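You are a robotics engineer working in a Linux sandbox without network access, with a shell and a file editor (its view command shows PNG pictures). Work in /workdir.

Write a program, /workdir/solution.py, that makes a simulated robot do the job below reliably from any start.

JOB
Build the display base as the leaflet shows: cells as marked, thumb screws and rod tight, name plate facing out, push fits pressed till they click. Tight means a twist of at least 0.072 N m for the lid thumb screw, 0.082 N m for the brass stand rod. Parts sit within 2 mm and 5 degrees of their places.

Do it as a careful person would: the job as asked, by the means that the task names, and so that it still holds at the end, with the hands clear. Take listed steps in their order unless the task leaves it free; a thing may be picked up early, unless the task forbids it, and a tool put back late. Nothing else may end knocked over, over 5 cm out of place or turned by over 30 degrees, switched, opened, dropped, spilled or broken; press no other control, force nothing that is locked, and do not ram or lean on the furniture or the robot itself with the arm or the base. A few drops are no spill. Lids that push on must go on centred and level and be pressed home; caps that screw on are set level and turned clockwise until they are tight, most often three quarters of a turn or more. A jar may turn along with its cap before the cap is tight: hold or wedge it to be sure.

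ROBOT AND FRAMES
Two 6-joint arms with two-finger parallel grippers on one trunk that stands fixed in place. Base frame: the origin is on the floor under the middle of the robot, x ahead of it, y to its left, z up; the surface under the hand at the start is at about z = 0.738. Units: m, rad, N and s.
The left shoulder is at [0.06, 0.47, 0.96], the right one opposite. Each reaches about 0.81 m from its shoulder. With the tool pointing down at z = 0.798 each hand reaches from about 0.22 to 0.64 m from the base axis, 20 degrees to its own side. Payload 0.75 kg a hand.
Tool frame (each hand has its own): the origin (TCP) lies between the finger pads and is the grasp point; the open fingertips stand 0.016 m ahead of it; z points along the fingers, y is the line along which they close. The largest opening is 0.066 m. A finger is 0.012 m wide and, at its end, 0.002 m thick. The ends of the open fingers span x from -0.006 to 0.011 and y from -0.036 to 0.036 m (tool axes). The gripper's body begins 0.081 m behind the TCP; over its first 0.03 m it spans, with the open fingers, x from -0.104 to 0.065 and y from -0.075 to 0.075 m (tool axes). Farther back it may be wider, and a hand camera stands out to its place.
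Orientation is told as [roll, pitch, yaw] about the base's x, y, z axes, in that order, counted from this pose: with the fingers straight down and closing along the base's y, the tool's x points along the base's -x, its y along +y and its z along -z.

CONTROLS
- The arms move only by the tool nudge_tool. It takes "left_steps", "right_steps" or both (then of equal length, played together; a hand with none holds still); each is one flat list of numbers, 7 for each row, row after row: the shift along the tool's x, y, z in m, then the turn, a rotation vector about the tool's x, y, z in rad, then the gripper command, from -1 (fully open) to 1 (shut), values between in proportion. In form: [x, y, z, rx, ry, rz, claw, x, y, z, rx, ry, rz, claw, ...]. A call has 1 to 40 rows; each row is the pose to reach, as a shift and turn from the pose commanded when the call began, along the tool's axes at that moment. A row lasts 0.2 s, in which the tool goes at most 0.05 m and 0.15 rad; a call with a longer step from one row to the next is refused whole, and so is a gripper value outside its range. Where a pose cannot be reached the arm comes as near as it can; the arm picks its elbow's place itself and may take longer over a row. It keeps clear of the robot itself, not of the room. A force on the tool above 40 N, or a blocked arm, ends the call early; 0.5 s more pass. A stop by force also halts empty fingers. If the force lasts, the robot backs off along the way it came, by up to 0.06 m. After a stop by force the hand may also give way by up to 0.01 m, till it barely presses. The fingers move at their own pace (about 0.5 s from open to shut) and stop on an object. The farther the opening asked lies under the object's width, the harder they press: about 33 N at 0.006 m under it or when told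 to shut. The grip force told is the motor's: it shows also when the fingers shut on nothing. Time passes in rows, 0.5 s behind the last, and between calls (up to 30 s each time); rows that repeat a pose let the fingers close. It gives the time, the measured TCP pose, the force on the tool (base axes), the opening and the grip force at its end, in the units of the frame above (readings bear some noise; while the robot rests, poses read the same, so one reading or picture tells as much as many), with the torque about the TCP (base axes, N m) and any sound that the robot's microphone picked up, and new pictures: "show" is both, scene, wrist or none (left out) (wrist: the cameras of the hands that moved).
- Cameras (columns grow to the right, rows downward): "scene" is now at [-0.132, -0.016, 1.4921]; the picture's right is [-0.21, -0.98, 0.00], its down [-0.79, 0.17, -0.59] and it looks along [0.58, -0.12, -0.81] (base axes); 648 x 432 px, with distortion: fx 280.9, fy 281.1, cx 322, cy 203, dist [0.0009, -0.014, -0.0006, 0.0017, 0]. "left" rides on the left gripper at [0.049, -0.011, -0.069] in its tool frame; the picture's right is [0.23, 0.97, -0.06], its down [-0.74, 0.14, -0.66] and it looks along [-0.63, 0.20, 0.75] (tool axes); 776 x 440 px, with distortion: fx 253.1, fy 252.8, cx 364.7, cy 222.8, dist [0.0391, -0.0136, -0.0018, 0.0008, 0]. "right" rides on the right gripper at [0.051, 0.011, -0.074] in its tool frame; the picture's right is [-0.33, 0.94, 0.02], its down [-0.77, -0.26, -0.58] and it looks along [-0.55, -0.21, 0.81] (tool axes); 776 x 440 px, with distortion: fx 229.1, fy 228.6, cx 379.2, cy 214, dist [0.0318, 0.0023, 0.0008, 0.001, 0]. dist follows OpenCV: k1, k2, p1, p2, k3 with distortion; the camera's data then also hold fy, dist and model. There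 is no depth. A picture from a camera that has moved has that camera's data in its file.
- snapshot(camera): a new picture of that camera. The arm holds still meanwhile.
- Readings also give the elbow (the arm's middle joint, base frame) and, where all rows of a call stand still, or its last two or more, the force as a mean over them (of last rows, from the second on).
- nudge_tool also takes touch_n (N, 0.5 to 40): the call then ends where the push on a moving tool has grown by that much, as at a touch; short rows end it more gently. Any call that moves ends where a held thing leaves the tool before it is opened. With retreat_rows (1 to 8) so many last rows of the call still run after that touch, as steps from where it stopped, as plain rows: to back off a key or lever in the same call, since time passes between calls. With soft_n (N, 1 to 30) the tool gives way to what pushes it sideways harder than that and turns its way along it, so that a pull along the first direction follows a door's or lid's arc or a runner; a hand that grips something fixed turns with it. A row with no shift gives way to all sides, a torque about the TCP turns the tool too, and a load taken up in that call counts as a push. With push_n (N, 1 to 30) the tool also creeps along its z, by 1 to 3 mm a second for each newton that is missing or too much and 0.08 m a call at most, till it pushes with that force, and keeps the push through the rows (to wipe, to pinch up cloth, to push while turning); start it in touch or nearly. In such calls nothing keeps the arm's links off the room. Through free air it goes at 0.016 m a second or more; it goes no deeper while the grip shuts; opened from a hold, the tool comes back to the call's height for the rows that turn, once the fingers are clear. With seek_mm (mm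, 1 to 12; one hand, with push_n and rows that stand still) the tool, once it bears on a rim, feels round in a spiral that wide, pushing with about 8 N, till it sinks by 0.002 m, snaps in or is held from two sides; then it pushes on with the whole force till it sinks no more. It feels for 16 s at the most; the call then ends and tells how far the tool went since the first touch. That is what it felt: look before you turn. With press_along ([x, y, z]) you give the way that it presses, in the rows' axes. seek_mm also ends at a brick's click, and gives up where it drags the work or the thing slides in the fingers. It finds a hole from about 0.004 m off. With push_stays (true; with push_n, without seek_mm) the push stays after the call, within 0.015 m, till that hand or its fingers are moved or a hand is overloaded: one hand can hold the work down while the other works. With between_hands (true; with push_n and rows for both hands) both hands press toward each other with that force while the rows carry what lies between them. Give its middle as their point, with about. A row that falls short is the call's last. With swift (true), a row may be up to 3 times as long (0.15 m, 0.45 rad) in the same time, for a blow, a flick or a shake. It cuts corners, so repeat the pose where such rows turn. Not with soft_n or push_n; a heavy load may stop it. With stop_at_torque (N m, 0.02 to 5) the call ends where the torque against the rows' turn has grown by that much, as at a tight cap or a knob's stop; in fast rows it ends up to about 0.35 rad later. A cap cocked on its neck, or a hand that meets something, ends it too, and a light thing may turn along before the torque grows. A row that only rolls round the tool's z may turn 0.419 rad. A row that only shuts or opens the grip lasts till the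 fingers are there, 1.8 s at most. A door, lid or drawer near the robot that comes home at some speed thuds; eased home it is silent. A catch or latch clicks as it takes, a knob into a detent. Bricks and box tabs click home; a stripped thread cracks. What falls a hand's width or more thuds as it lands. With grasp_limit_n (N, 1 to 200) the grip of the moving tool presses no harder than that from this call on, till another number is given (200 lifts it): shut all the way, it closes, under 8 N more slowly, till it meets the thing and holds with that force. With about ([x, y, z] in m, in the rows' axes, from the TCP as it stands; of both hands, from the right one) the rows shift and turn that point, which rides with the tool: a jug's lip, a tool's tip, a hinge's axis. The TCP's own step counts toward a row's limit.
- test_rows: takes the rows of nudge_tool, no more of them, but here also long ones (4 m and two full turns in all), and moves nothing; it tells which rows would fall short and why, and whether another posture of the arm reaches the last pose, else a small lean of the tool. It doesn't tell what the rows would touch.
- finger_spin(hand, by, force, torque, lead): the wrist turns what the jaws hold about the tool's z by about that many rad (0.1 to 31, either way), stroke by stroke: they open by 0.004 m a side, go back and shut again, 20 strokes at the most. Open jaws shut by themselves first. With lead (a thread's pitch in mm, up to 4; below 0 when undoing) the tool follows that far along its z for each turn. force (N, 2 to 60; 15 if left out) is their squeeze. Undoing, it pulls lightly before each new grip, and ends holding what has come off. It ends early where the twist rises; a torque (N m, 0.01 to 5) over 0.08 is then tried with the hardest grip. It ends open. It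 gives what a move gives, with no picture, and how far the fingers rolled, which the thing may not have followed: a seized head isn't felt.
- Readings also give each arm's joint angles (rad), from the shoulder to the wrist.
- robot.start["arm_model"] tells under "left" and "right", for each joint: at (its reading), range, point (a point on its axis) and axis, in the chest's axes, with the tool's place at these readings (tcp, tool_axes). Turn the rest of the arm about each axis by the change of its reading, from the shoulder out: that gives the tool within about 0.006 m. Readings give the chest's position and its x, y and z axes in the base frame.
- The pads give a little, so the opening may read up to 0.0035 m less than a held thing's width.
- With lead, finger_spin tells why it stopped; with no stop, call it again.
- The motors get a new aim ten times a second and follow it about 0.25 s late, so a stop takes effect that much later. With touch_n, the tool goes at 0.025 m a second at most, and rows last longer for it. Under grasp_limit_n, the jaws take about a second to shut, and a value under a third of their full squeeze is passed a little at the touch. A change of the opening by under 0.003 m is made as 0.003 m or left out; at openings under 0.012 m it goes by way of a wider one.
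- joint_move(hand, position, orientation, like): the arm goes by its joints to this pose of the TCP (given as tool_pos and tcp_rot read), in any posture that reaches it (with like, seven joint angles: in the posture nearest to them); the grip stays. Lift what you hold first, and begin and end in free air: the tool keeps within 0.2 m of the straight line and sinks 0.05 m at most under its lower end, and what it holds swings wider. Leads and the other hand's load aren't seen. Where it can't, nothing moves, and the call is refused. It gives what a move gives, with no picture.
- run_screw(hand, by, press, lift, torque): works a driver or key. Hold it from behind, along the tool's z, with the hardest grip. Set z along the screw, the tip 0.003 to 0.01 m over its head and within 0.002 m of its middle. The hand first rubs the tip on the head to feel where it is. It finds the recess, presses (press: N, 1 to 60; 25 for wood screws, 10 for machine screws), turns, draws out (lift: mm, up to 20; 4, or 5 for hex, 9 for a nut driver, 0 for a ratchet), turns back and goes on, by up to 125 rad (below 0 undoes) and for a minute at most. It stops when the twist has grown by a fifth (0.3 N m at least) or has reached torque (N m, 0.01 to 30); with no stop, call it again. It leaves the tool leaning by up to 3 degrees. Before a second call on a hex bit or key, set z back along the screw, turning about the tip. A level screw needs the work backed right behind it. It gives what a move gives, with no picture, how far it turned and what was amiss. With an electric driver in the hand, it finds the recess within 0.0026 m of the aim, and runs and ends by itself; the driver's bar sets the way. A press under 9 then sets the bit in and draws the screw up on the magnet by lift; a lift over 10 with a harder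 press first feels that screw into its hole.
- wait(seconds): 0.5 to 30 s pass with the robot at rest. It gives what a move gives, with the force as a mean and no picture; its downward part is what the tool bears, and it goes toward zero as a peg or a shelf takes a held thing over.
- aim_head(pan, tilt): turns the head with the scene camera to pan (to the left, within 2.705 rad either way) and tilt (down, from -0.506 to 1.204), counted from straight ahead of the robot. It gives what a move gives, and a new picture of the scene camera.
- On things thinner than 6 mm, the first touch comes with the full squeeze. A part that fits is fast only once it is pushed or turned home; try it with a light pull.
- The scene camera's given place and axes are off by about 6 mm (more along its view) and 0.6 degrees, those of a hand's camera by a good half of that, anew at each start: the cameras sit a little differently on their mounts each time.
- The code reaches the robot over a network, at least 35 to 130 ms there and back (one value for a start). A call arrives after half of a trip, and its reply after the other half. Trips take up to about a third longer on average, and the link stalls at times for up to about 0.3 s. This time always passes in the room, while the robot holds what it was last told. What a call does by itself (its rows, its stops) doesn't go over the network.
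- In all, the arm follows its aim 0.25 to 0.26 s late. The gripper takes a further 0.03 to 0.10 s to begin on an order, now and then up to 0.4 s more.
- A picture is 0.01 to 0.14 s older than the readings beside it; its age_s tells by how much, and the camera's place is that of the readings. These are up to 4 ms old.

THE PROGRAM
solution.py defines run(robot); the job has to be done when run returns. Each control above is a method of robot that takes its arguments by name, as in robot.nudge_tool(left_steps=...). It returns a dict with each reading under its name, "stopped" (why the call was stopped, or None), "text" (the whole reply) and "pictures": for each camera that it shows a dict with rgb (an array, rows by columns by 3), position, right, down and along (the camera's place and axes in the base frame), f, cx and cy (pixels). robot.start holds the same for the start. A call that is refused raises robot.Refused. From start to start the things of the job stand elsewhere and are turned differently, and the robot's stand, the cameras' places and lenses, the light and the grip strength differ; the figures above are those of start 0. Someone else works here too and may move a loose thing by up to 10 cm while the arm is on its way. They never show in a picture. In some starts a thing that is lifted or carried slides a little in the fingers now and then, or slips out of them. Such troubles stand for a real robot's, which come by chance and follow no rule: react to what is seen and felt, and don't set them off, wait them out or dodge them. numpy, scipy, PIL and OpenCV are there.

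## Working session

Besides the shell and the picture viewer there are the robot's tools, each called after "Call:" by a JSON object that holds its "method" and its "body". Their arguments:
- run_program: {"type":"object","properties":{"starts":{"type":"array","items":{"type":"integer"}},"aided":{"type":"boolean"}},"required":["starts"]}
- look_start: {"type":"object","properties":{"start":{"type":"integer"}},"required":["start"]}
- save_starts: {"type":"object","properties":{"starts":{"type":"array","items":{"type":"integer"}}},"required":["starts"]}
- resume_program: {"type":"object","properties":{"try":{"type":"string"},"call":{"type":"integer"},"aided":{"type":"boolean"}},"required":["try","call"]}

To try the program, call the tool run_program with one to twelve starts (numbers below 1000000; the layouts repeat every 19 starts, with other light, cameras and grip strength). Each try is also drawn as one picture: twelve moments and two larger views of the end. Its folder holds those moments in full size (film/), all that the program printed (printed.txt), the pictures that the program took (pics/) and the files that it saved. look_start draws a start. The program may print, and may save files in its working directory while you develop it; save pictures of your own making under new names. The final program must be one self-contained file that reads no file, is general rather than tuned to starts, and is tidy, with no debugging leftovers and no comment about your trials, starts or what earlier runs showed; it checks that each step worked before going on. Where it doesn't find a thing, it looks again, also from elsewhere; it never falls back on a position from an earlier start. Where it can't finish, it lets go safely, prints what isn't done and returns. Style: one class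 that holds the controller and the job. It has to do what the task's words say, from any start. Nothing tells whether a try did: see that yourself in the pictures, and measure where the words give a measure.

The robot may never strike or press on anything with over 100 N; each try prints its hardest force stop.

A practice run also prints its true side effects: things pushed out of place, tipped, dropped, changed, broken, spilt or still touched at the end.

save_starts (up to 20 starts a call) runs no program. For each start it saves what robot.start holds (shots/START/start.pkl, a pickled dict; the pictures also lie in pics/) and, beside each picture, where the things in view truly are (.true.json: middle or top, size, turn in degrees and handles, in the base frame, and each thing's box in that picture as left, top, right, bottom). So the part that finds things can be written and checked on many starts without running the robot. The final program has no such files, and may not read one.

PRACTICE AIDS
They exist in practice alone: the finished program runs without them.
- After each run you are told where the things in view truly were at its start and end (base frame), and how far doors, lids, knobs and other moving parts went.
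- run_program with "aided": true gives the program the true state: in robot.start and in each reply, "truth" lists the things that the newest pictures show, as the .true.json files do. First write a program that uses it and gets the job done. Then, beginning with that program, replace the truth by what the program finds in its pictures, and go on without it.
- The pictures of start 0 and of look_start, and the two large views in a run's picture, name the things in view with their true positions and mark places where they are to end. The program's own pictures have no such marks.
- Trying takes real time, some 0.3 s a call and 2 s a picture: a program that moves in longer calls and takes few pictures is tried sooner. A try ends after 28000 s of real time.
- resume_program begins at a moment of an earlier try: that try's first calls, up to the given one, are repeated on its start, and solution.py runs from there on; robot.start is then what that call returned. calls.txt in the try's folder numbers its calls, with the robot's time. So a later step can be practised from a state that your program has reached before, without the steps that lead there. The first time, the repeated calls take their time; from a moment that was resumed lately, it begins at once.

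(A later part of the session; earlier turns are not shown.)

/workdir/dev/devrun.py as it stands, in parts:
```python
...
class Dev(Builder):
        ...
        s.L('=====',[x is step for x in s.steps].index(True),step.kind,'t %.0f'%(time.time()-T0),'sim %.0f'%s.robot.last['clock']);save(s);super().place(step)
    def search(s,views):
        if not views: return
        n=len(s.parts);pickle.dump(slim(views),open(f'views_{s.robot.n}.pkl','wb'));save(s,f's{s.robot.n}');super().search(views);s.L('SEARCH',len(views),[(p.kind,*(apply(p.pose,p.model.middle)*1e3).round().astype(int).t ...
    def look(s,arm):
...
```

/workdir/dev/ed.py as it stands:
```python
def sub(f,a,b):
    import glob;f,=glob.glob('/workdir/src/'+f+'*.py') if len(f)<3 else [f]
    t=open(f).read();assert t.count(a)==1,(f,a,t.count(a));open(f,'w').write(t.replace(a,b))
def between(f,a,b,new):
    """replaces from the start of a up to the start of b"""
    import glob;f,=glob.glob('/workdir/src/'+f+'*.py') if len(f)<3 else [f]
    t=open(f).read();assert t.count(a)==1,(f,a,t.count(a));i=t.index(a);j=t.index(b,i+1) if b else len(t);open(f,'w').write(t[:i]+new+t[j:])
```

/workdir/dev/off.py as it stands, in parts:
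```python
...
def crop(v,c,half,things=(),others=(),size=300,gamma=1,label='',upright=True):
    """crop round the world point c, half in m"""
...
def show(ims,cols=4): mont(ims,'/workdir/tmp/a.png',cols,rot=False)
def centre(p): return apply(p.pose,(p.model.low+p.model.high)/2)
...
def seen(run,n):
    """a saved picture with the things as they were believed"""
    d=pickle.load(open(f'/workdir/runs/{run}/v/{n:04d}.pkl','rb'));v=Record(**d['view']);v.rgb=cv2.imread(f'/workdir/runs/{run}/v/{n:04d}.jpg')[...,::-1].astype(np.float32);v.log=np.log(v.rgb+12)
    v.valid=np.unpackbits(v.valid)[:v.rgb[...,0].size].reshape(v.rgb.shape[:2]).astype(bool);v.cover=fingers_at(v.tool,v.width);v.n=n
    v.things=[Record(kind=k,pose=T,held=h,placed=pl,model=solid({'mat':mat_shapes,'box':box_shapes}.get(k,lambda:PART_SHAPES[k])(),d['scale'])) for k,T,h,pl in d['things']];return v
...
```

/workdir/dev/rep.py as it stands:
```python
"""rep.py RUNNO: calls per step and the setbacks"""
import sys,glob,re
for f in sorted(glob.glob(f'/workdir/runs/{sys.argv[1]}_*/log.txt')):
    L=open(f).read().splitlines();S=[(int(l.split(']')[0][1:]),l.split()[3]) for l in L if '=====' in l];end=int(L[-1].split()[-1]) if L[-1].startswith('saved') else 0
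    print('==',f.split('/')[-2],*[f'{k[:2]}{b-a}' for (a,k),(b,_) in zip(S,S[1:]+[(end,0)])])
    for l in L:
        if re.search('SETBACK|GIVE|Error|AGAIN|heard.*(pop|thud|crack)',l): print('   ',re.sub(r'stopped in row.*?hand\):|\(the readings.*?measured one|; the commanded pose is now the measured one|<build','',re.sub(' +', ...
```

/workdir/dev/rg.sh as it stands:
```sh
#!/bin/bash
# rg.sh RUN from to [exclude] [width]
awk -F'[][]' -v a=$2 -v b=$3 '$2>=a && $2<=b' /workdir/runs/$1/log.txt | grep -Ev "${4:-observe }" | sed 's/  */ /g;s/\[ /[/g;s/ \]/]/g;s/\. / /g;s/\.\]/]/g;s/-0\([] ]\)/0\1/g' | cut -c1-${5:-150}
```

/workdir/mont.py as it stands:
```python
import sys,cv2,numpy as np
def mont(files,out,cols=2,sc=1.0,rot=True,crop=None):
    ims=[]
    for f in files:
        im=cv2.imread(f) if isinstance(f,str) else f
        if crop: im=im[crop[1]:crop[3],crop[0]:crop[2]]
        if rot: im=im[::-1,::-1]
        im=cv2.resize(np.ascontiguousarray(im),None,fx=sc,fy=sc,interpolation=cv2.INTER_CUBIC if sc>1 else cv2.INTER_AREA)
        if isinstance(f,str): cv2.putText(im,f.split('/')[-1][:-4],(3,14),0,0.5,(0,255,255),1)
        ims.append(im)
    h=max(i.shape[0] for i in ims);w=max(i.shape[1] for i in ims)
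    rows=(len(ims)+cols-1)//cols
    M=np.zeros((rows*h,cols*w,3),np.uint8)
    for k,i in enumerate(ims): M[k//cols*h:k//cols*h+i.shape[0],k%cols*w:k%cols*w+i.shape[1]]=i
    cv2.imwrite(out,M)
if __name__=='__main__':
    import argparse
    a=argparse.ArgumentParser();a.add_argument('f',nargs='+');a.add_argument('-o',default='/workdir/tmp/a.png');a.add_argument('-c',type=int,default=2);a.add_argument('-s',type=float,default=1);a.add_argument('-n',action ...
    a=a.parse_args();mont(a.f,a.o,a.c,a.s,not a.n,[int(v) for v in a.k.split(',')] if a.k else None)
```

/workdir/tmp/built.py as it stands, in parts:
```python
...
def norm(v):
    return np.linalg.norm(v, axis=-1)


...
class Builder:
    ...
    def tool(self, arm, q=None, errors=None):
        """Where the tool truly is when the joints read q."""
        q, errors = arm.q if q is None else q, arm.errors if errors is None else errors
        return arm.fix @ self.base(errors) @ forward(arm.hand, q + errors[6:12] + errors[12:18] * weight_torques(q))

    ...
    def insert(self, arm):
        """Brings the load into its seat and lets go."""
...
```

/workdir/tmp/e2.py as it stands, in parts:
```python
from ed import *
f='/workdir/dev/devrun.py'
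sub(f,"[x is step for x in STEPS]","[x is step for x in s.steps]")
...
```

```bash
cd /workdir && python dev/rep.py 042; tail -12 runs/042_start22/log.txt | cut -c1-200
```

```text
== 042_start21 li57 pl62 pl111 pl20
    [282] the fingers missed the plate pick<fetch<place
    TypeError: Dev.search() takes 2 positional arguments but 3 were given
== 042_start22 li49 pl11
    [89] the plate is not where it was recognise<read_plate<fetch<place
    TypeError: Dev.search() takes 2 positional arguments but 3 were given
== 042_start25 li71 pl11
    [107] the plate is not where it was recognise<read_plate<fetch<place
    TypeError: Dev.search() takes 2 positional arguments but 3 were given
== 042_start31 li65
    [83] the right arm can't reach that far travel
    TypeError: Dev.search() takes 2 positional arguments but 3 were given
== 042_start34 li44 pl90 pl87
    [154] AGAIN False [0. 0. 0.]
    [248] the plate does not sit in its place place
    TypeError: Dev.search() takes 2 positional arguments but 3 were given
== 042_start46 li56 pl48
    [128] the right arm can't reach that far travel<insert<place
    TypeError: Dev.search() takes 2 positional arguments but 3 were given
== 042_start47 li56 pl76
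    [160] the plate does not sit in its place place
    TypeError: Dev.search() takes 2 positional arguments but 3 were given
== 042_start83 li64 pl47 pl11
    [154] the plate is not where it was recognise<read_plate<fetch<place
    TypeError: Dev.search() takes 2 positional arguments but 3 were given
  File "/workdir/runs/042_start22/built.py", line 2099, in build
    self.recover(stubborn=setbacks.get(key, 0) % 4 == 3)
    ~~~~~~~~~~~~^^^^^^^^^^^^^^^^^^^^^^^^^^^^^^^^^^^^^^^^
  File "/workdir/runs/042_start22/built.py", line 2090, in recover
    self.seek(part.kind, apply(part.pose, part.model.middle))
    ~~~~~~~~~^^^^^^^^^^^^^^^^^^^^^^^^^^^^^^^^^^^^^^^^^^^^^^^^
  File "/workdir/runs/042_start22/built.py", line 2006, in seek
    self.search(self.look_round(self.nearest_arm(np.mean(points, 0)), points, distance, lowest=lowest), point)
    ~~~~~~~~~~~^^^^^^^^^^^^^^^^^^^^^^^^^^^^^^^^^^^^^^^^^^^^^^^^^^^^^^^^^^^^^^^^^^^^^^^^^^^^^^^^^^^^^^^^^^^^^^^
TypeError: Dev.search() takes 2 positional arguments but 3 were given

saved 98
```

```bash
cd /workdir && PYTHONPATH=dev python - <<'E'
from ed import *
sub('dev/devrun.py','def search(s,views):','def search(s,views,*a):')
sub('dev/devrun.py','super().search(views);','super().search(views,*a);')
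E
for x in "21 110 152" "34 215 248" "47 135 160"; do set -- $x; echo "== $1"; bash dev/rg.sh 042_start$1 $2 $3 | grep 'PICK\|held\|>>\|ENTERED\|SEATED\|fit\|grip' | cut -c1-135 | tail -32; done
```

```text
== 21
[111] >> press 2 [253 -133.1 2.7] w 65.8 F [0.7 1.4 2.3]
[112] grip 0.0 -> 57.0 32.9
[114] held plate 0.95 153 [-0.4 0 -0.7 0.3 0.5 0] crop 17
[116] held plate 0.96 153 [-0.1 0 0 0 0.6 0.1] crop 18
[118] held plate 0.99 151 [-0.1 0 0 0 0.3 0] crop 19
[118] >> above [-0.1 0 12.6 -0.1 0.1 -0.1] w 57.0 F [-1.5 -4.9 3.1] 
[120] >> lowered [-0.7 0.1 5.6 0.6 0.4 -0.1] w 57.0 F [-3.1 -5.3 4.9] 
[121] held plate 0.99 110 [-0.3 0 0.1 0.1 -0.6 0] crop 20
[125] >> rub 2 [2 -1.7 6.4 -0.2 3.5 0.6] w 57.0 F [-2.6 -5.2 5.2] 
[126] >> rub 2 [1.5 -0.8 5.2 -0.1 0.1 -0.2] w 57.0 F [-2.6 -3.8 4.6] 
[126] >> above [1.5 -0.8 5.2 -0.1 0.1 -0.2] w 57.0 F [-2.6 -3.8 4.6] 
[127] >> lowered [-0.9 1 4.9 0.3 0.5 0] w 57.0 F [-3.3 -5.1 5.5] 
[128] held plate 0.98 110 [-0.1 0 0 0.1 -0.6 0] crop 21
[133] >> rub 2 [1.4 -2.2 6.7 -0.2 3.9 0.7] w 57.0 F [-2.8 -4.2 5] 
[134] >> rub 2 [1.4 -1.3 5.4 -0.2 0.2 -0.1] w 57.0 F [-2.3 -4.9 3.4] 
[134] >> above [1.4 -1.3 5.4 -0.2 0.2 -0.1] w 57.0 F [-2.3 -4.9 3.4] 
[135] >> lowered [-2.2 1 5.2 0.3 0.7 0] w 57.0 F [-2.3 -6.6 5.8] 
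[136] >> press_home 6 [-2.8 1.8 4.4 0 1.2 -0.1] w 57.0 F [-0.7 -0.9 9.3] 
[137] >> press_home 9 [-2.4 1.4 2.6 0 1.3 0] w 57.0 F [-0.1 -3.3 12.2] 
[138] >> press_home 10 [-2.7 1.6 1.2 -0.2 1.9 -0.2] w 57.4 F [-1.3 -1.4 14.2] 
[139] >> press_home 11 [-2.9 1.7 0.9 0 1.9 -0.1] w 57.4 F [-3.9 -3.3 18] 
[140] >> press 1 [-2.9 1.4 1 -0.1 1.8 0.1] w 57.4 F [-0.9 0.8 2.7] 
[141] held plate 0.96 112 [1 0 -0.5 -0.6 -1.7 1.9] crop 22
[141] ENTERED True [-3 1.2 2 -1.8 3.2 -1.2] TRUE [-37.3 -37.7 49] yaw -88.0 tilt 5 box [0.434, -0.056] -88.0
[142] grip 63.4 -> 63.3 0.0
[144] grip 50.0 -> 50.4 0.0
[148] fit plate 0.71 151 [-1.6 0.3 0.2 -1.7 0.4 -1] crop 23
[148] SEATED True [-1.6 0 1.1] tilt 1.7 TRUE [-37.3 -36.7 47] yaw -89.0 tilt 8 box [0.434, -0.056] -88.0
[148] PICK plate right cost 0.02 True [0 0 17] 6.5 tilt [0, 0] at [-33.7 -38.5 32]
[150] fit plate 0.95 67 [1.4 0.6 0 0 0.1 -1] crop 24
== 34
[215] >> press 1 [-4.9 -1.2 2.8 0.3 0.5 0.6] w 56.2 F [2.3 6.2 -1.1] 
[216] held plate 0.94 171 [-3.9 0.2 -2.4 0.8 -1.9 0.1] crop 43
[216] ENTERED False [-4.9 -0.8 7.5 2.2 0.3 -0.1] TRUE [-38.5 -41.5 50] yaw -92.0 tilt 12 box [0.522, -0.02] -95.0
[218] held plate 0.87 189 [-0.3 -0.3 -0.2 0.2 0 0.2] crop 44
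[221] >> above [0.1 -1.8 9.7 0 -0.2 0.1] w 56.2 F [-0.9 -2.4 -1.8] 
[222] >> lowered [-1.2 -0.8 7.2 0.4 -0.1 0.1] w 56.2 F [-4.9 -8.2 3.7] 
[223] held plate 0.96 136 [0.4 0.1 0.2 -0.1 -0.9 -0.1] crop 45
[227] >> rub 2 [-0.3 2.2 6.6 -0.4 -3.9 -0.6] w 56.2 F [6.4 10.9 -4.3] 
[228] >> rub 2 [-2.1 0.5 6.8 -0.2 0.5 -0.1] w 56.2 F [4.4 9.7 -3.7] 
[228] >> above [-2.1 0.5 6.8 -0.2 0.5 -0.1] w 56.2 F [4.4 9.7 -3.7] 
[229] >> lowered [-2.3 0.2 6.7 0.4 0.3 0.1] w 56.2 F [-1.5 -3.8 6] 
[230] held plate 0.96 137 [-0.1 0.1 0 0 0.2 -0.1] crop 46
[233] >> rub 2 [1.3 -1.5 7.9 -0.2 3.6 0.7] w 56.2 F [-3.9 -6.3 4.7] 
[234] >> rub 2 [1.7 -1 6.9 -0.5 -0.2 0] w 56.2 F [-4.2 -7.9 3.5] 
[234] >> above [1.7 -1 6.9 -0.5 -0.2 0] w 56.2 F [-4.2 -7.9 3.5] 
[235] >> lowered [-1.5 0.1 6.9 0.2 0.3 0.2] w 56.2 F [-2.1 -3.8 4.2] 
[236] >> press_home 6 [-1.4 -0.2 6.8 0.3 -0.2 0.5] w 56.2 F [-1.3 -4.3 11.6] 
[237] >> press_home 9 [-1.5 -0.5 6.1 0.2 0 0.2] w 56.2 F [-0.9 -0.7 12.4] 
[238] >> press_home 11 [-1.3 -4 -0.7 -0.1 -0.5 0.3] w 56.2 F [-1.8 -1.3 11.3] 
[239] >> press_home 11 [-1.7 -5.8 -4.3 -0.3 -0.5 0.4] w 55.5 F [-7.7 -9.8 18.5] 
[240] >> press 1 [-1.5 -5.5 -4 -0.3 -0.5 0.3] w 55.5 F [-1.4 -1.6 2.5] 
[241] held plate 0.95 129 [-1.8 0 -1.3 -0.2 -0.4 0.4] crop 47
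[241] ENTERED True [-2.2 -5.3 -1.9 0.1 -0.1 -0.1] TRUE [-34.9 -48.2 46] yaw -92.0 tilt 52 box [0.522, -0.02] -95.0
[242] grip 62.6 -> 62.5 0.2
[244] grip 50.0 -> 50.3 0.1
[248] fit plate 0.66 191 [0 -0.2 -1.5 1.1 0 0] crop 48
[248] SEATED False [0 0.1 -0.6] tilt 1.1 TRUE [-34.4 -77.3 1] yaw -94.0 tilt 90 box [0.522, -0.02] -95.0
== 47
[135] grip 0.0 -> 56.6 23.8
[137] held plate 0.96 152 [-0.1 -0.1 0.1 0.1 -0.2 0.1] crop 24
[139] held plate 0.95 152 [-0.2 -0.2 0.4 0.2 -0.7 0] crop 25
[142] held plate 0.97 151 [-0.2 0 0.2 0 -0.3 0] crop 26
[144] >> above [0.3 -0.1 12.6 0.2 0 0.1] w 56.5 F [0 -0.3 -1.6] 
[147] >> lowered [0.8 0.9 -0.1 0.4 -0.3 0.2] w 56.5 F [-2.7 7.3 7.9] 
[148] >> press_home 6 [1.1 1.3 -0.1 0.3 -0.3 0.1] w 56.6 F [-4.9 6 13.7] 
[149] >> press_home 9 [0.8 1.7 -1.7 0.3 -0.2 0] w 56.6 F [-4.4 6 17] 
[150] >> press_home 10 [0.8 1.8 -1.8 0.3 -0.2 0] w 56.6 F [-4.6 8.2 19.8] 
[151] >> press_home 11 [0.8 1.9 -1.8 0.3 -0.2 0] w 56.5 F [-3 1.4 18.2] 
[152] >> press 1 [0.8 1.8 -1.7 0.3 -0.2 0] w 56.5 F [-2.5 6 4.6] 
[153] held plate 0.97 105 [-0.8 0.2 0.2 -0.4 -4.3 -0.3] crop 27
[153] ENTERED True [0.7 0.1 -2.4 -4 -0.8 -0.2] TRUE [-33.3 -35.9 43] yaw -88.0 tilt 2 box [0.408, -0.026] -88.0
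[154] grip 62.6 -> 62.5 0.1
[156] grip 50.0 -> 49.5 0.1
[160] fit plate 0.96 147 [0.3 -1 -1.2 4.6 0.1 0.2] crop 28
[160] SEATED False [0.3 -0.1 -0.4] tilt 4.6 TRUE [-33.3 -36.9 43] yaw -88.0 tilt 4 box [0.408, -0.026] -88.0
```

```bash
cd /workdir && export OMP_NUM_THREADS=1 OPENBLAS_NUM_THREADS=1; cat > dev/kv.py <<'E'
"""kv.py RUNNO kind half-mm start:call... : crops round a part, bare and with the believed edges"""
import sys;sys.path.insert(0,'/workdir/dev')
from off import *
half=float(sys.argv[3])*MM;A=[];B=[]
for n in sys.argv[4:]:
    r,n=n.split(':');run=sys.argv[1]+'_start'+r
    n=max(k for k in (int(os.path.basename(f)[:4]) for f in glob.glob(f'/workdir/runs/{run}/v/*.pkl')) if k<=int(n))
    v=seen(run,n);c=min((centre(t) for t in v.things if t.kind==sys.argv[2]),key=lambda c:norm(c-v.tool[:3,3]));size=min(380,1500//min(len(sys.argv)-4,5))
    A.append(crop(v,c,half,size=size,gamma=.75,label=r+':'+str(n)));B.append(crop(v,c,half,[(t.model,t.pose) for t in v.things],size=size,gamma=.75))
show(A if os.environ.get('BARE') else A+B,min(len(A),5))
E
python dev/kv.py 042 plate 45 21:121 21:146 21:148 34:223 47:160
```

```text
(no output)
```

View /workdir/tmp/a.png

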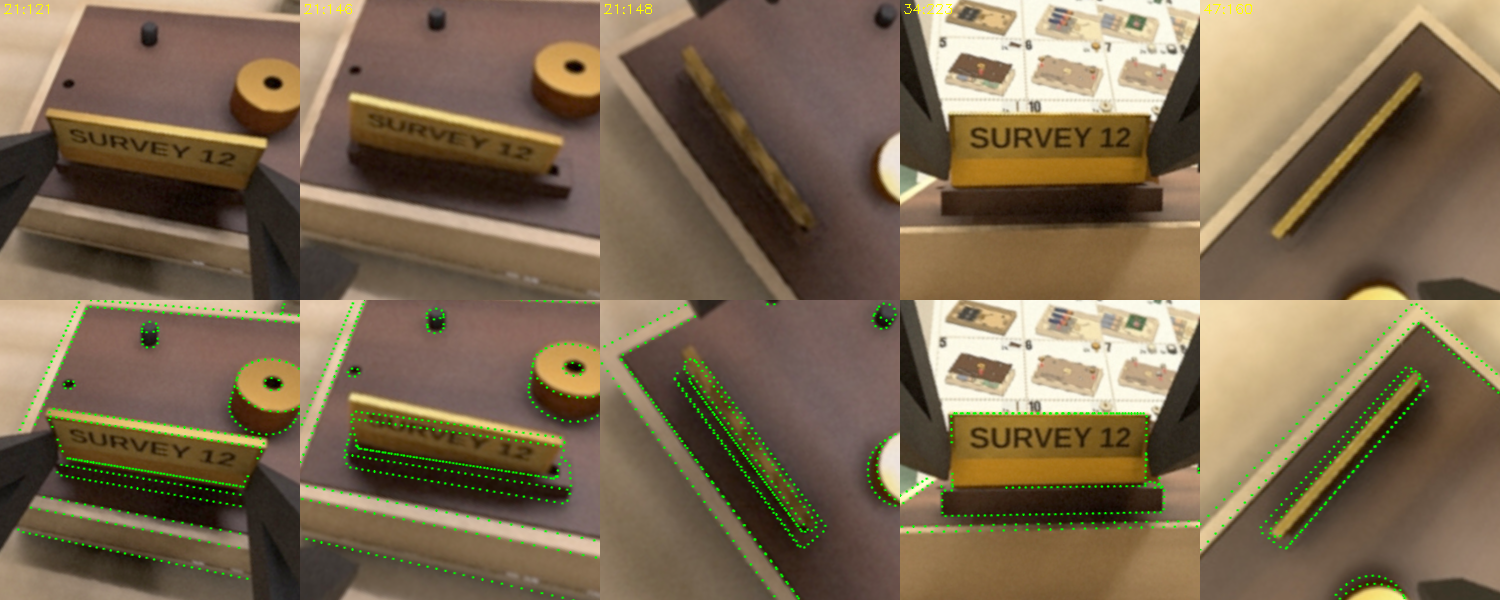

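```bash
cd /workdir && wc -l src/*.py && cat src/q_*.py
```

```text
   154 src/a_geom.py
   168 src/b_solid.py
   196 src/c_models.py
   182 src/d_vision.py
   212 src/e_find.py
   250 src/m_motion.py
   258 src/n_look.py
   134 src/o_plan.py
   131 src/p_handle.py
   217 src/q_seat.py
    87 src/r_screw.py
   161 src/s_job.py
  2150 total
    # ------------------------------------------------------------ fitting parts

    def goal(self, step):
        """The pose in which a step's part has to end."""
        support = next(thing for thing in (self.mat, self.box, *self.parts) if thing.kind == step.support)
        return support.pose @ pose(step.place, step.place[:3, 3] * self.scale * MM)

    def over(self, part, height, aside=(0, 0, 0), lean=(0, 0, 0)):
        """The pose of the tool that holds a part so high over its place, shifted aside and leaning."""
        P = self.goal(part.plan.step) @ part.plan.twin
        return stepped(P, np.r_[height * UP + aside, lean]) @ inv(part.in_hand)

    def offset(self, arm):
        """Where the load is, seen from its place."""
        part = arm.load
        return (self.tool(arm) @ part.in_hand - self.goal(part.plan.step))[:3, 3]

    def height(self, arm):
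        return self.offset(arm)[2]

    def proud(self, part):
        """How far above its place a part stands that was let go in its seat."""
        return (part.pose - self.goal(part.step))[2, 3]

    def level_in_seat(self, part, P, slack):
        """Whether no corner of a part at P is left on the rim of its seat; for a push fit, its click tells that."""
        home = self.goal(part.plan.step) @ part.plan.twin
        rise = (apply(P, part.model.frame) - apply(home, part.model.frame))[:, 2].max()
        return part.kind in PRESSES or rise < FITS[part.kind].inside + slack

    def entered(self, arm):
        """Whether the load has found its way into its seat."""
        part, offset = arm.load, self.offset(arm)
        return part.fast or (norm(offset[:2]) < 8 * MM and offset[2] < FITS[part.kind].inside
                             and self.level_in_seat(part, self.tool(arm) @ part.in_hand, 1.5 * MM))

    def lower(self, arm, height, aside=(0, 0, 0)):
        """Feels the way down from a height in short steps, till the load rests on something."""
        while height > -2 * MM and self.line(arm, self.tool(arm), T := self.over(arm.load, height - 4.5 * MM, aside)):
            self.slide(arm, T, 0.002, free=False)
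            if self.height(arm) > height - 2 * MM:
                return
            height = self.height(arm)

    def rub(self, arm, poses, push):
        """Drags the load over what it rests on, through some poses of the tool and under a push (N)."""
        tip = arm.load.in_hand[:3, 3]
        drags = unit(np.diff([apply(T, tip) * (1, 1, 0) for T in poses + poses[-1:]], axis=0))
        path = itertools.accumulate((self.joints(arm, T) for T in poses), lambda last, q: last if q is None else q)
        self.bear(arm, list(path), push * (0.25 * drags - UP), tip)

    def wiggle(self, arm, radius, push, middle=0):
        """Rubs the load round its place in a spiral, out and in again, so that it drops into its seat."""
        part, height, count = arm.load, self.height(arm), np.arange(38)
        sizes = radius * np.interp(count, (0, 28, 37), (0, 1, 0))
        asides = middle + sizes[:, None] * np.c_[np.cos(0.7 * count), np.sin(0.7 * count), 0 * count]
        angles = 5 * sizes * np.sin(0.45 * count) * (SYMMETRY[part.kind] < ROUND)
        self.rub(arm, [self.over(part, height, aside, angle * UP) for aside, angle in zip(asides, angles)], push)
        if self.height(arm) < height - 1.5 * MM:
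            self.lower(arm, self.height(arm))

    def drag_in(self, arm, attempt):
        """Sets the load down leaning, drags its lower edge into the opening and stands it up there."""
        part, drag, obstacles = arm.load, DRAGS[arm.load.kind], self.scenery() + self.furniture
        level, ramp = drag.level * self.scale, np.linspace(0, 1, 17)

        def leaning(way, ahead, height, sideways=0.0, share=1.0):
            across = np.cross(UP, way)
            return self.over(part, height, ahead * way + sideways * across, share * drag.lean * across)

        def shortfall(way):
            T = leaning(way, 0, level - 3 * MM)
            reached = self.line(arm, leaning(way, 2 * drag.start, level + 5 * MM), T)
            return max(-self.room(T, arm.width, obstacles), *((0.6 - q[2]) * 0.01 for q in reached), 0) if reached else math.inf

        ways = drag.ways @ (self.tool(arm) @ part.in_hand)[:3, :2].T
        ways = np.roll(ways, -attempt, 0) if part.kind in THREADS else ways[np.argsort(ways[:, 2])]
        way = min(unit(ways * (1, 1, 0)), key=shortfall)
        self.settle(arm, leaning(way, drag.start, level + 2.5 * MM), part.in_hand[:3, 3], 0.4 * MM, 3)
        self.slide(arm, leaning(way, drag.start, level - 1.5 * MM), 0.002, free=False)
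        for first, last, righting in ((drag.start, drag.end, 0), (drag.end, drag.end / 2, 1)):
            height = self.height(arm)
            self.rub(arm, [leaning(way, first + k * (last - first), height, 1.5 * MM * math.sin(4 * math.pi * k), 1 - k * righting)
                           for k in ramp], 2)
        self.lower(arm, self.height(arm))

    def thread_in(self, arm, attempt):
        """Brings a threaded load into its hole, down to where the thread begins."""
        fit = FITS[arm.load.kind]
        self.drag_in(arm, attempt)
        if 0.7 * fit.inside < self.height(arm) < fit.rim + (3 if attempt > 1 else -2) * MM:
            self.wiggle(arm, 2 * MM, 2)
        self.press(arm, [2, 1])

    def press_home(self, arm, part, T, most, rock=0.0):
        """Presses harder and harder, up to a force (N), till a part clicks; as it gives, the tool follows straight down to T.

        A share of the force may rock the part to and fro, so that it does not jam askew."""
        force, left, ramp = 3, (self.tool(arm) - T)[2, 3], np.linspace(0, 1, 17 if rock else 3)
        sways = np.outer(np.sin(4 * math.pi * ramp), rock * unit(np.cross(UP, T[:3, 1])))
        while not part.fast and force < most and left > 0:
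            path = [self.joints(arm, shifted(T, (left - 1.5 * MM * k) * UP + 7 * MM * sway)) for k, sway in zip(ramp, sways)]
            self.bear(arm, path, np.minimum(force + 3 * ramp, most)[:, None] * (sways - UP))
            before, left = left, (self.tool(arm) - T)[2, 3]
            force += 3 if left > before - MM else 1
        self.press(arm, [force / 2, 2, 1])

    def push_in(self, arm, attempt):
        """Lowers the load straight onto its seat, helps it off the rim and presses it."""
        part = arm.load
        fit, aside = FITS[part.kind], (0, 1.5, -1.5, 3, -3)[attempt] * MM * np.cross(UP, self.tool(arm)[:3, 1])
        self.settle(arm, self.over(part, fit.rim + 3 * MM, aside), part.in_hand[:3, 3], 0.4 * MM, 3)
        self.lower(arm, fit.rim, aside)
        for radius, recentring in ((2 * MM, 0), (3.5 * MM, 0.7)):
            if part.fast or not fit.inside < self.height(arm) < fit.rim + 3 * MM:
                break
            if part.kind in DRAGS and self.height(arm) < DRAGS[part.kind].level + 2 * MM:
                self.check_hold(arm, self.observe(arm))
                self.drag_in(arm, attempt)
            else:
                self.wiggle(arm, radius, 4, -recentring * np.clip(self.offset(arm), -4 * MM, 4 * MM) * (1, 1, 0))
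        started = self.height(arm) < min(fit.inside + 4.5 * MM, 7.6 * MM)
        self.press_home(arm, part, self.over(part, -3 * MM), fit.force * started)

    def face_seat(self, arm):
        """Of the turns in which the load fits its seat, takes the one that best suits the hold as it has come out."""
        part, obstacles, options = arm.load, self.scenery() + self.furniture, []
        fit, planned = FITS[part.kind], part.plan.twin
        for k in range(SYMMETRY[part.kind]):
            part.plan.twin = planned @ pose(rz(2 * math.pi * k / SYMMETRY[part.kind]))
            T = self.over(part, 0)
            ends = [self.joints(arm, shifted(T, height * UP)) for height in (0, fit.rim + 0.035)]
            if all(q is not None for q in ends):
                cost = max(self.strain(q, T) for q in ends) + 4 * T[2, 1] ** 2 + 0.15 * bool(k)
                options.append((cost + 0.2 * (3 - self.room(T, part.plan.release, obstacles) / MM) ** 2, k, part.plan.twin))
        part.plan.twin = min(options)[2] if options else planned

    def insert(self, arm):
        """Brings the load into its seat and lets go."""
        part = arm.load
        fit, enter = FITS[part.kind], self.thread_in if part.kind in THREADS else self.push_in
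        self.face_seat(arm)
        self.travel(arm, self.over(part, fit.rim + 0.03))
        self.check_hold(arm, self.observe(arm))
        self.settle(arm, self.over(part, fit.rim + 6 * MM), part.in_hand[:3, 3], 2 * MM, 2)
        for attempt in range(5):
            self.check_hold(arm, self.observe(arm))
            if self.room(self.over(part, fit.inside - 2 * MM), arm.width, self.scenery()) < -1.5 * MM:
                raise Setback(f"the {part.kind} sits badly in the fingers")
            enter(arm, attempt)
            if not part.fast:
                self.check_hold(arm, self.observe(arm))
            if self.entered(arm):
                part.step = part.plan.step if part.plan.final else None
                return self.release(arm)
            self.lift(arm, max(fit.rim - self.height(arm), 0) + 6 * MM)
        raise Setback(f"the {part.kind} does not find its seat")

    def inspect(self, part):
        """Pictures of a part in its seat; the thin plate has to be seen closely, from the front and from above."""
        seat = self.goal(part.step)
        point = apply(seat, part.model.middle)
        arm = self.nearest_arm(point)
        if part.kind == "plate":
            return self.look_round(arm, [point], 0.14, unit(seat[:3, 1] - UP)) + self.look_round(arm, [point], 0.14)
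        return self.look_round(arm, [point] * 2, 0.19)

    def seated(self, views, part):
        """Whether pictures show a part in the seat where it was let go; they also tell how deep."""
        goal, fit = self.goal(part.step) @ part.plan.twin, FITS[part.kind]
        part.pose, lean = shifted(goal, fit.inside / 3 * UP), {"screw": 7, "plate": 7, "lamp": 4}.get(part.kind, 2)
        part.pose, share = self.refit(views, part, spread((0.6, 0.6, 1 + fit.inside / MM / 3), (lean, lean, 1)), np.zeros(3))
        miss = step_between(goal, part.pose)
        for view in views:
            expect(view, self.scenery(part))
        upright = part.kind != "plate" or norm(miss[3:5]) < 4 * DEG
        return (share > 0.5 and norm(miss[:2]) < 2.5 * MM and miss[2] < fit.inside + MM and upright
                and self.level_in_seat(part, part.pose, 2.5 * MM) and colour_match(views, part.model, part.pose) > -0.4)

    def poke(self, part):
        """Presses a part home with the fingertips; the board takes the push through its cap once that is on."""
        top = next((other for other in self.parts if (part.kind, other.kind) == ("board", "cap") and other.step), part)
        options, obstacles = [], self.scenery(top) + self.furniture
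        fold, crown = SYMMETRY[top.kind], np.array(PRESSES[top.kind][0][0]) * top.model.unit * UP

        def home():
            return self.goal(top.step) @ top.plan.twin

        def above(height):
            return shifted(home(), apply(top.pose, crown) - apply(home(), crown) + height * UP)

        for grasp, k, arm in itertools.product(self.grasps(PRESSES[top.kind]), range(fold), self.arms.values()):
            hold = self.grasp_pose(grasp, pose(rz(2 * math.pi * k / fold)), 0)
            T = home() @ hold
            on_top = apply(T, TIP)[2] > home()[2, 3]
            q = self.joints(arm, above(0.025) @ hold) if T[2, 2] < -0.6 and abs(T[2, 1]) < 0.15 and on_top else None
            if q is not None and q[2] > 0.55:
                corner = np.array([np.clip(-40 * T[2, 0], -4.5, 4.5), 0, 0]) * MM
                cost = 3 * self.strain(q, T) + (T[2, 2] > -0.999) + 0.1 * norm(q - arm.q) + 0.5 * arm.parked
                options.append((cost, len(options), arm, hold @ pose(p=-corner), grasp.width))
        for _, _, arm, hold, width in sorted(options):
            if self.room(above(0) @ hold, width, obstacles) > 0:
                break
        else:
            raise Setback(f"no hand can press the {part.kind}")
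        self.open_to(self.call_up(arm), 0.04)
        self.travel(arm, above(0.022) @ hold)
        self.observe(arm)
        self.open_to(arm, width)
        self.settle(arm, above(6 * MM) @ hold, TIP, 0.7 * MM, 3)
        self.slide(arm, above(-2 * MM) @ hold, 0.003, free=False)
        self.press_home(arm, part, shifted(home() @ hold, -6 * MM * UP), 28, 0.2 * (part.kind in ("lamp", "cap")))
        self.open_to(arm, width + 5 * MM)
        self.lift(arm, 0.03)
        if not part.fast:
            raise Setback(f"the {part.kind} does not click")
```

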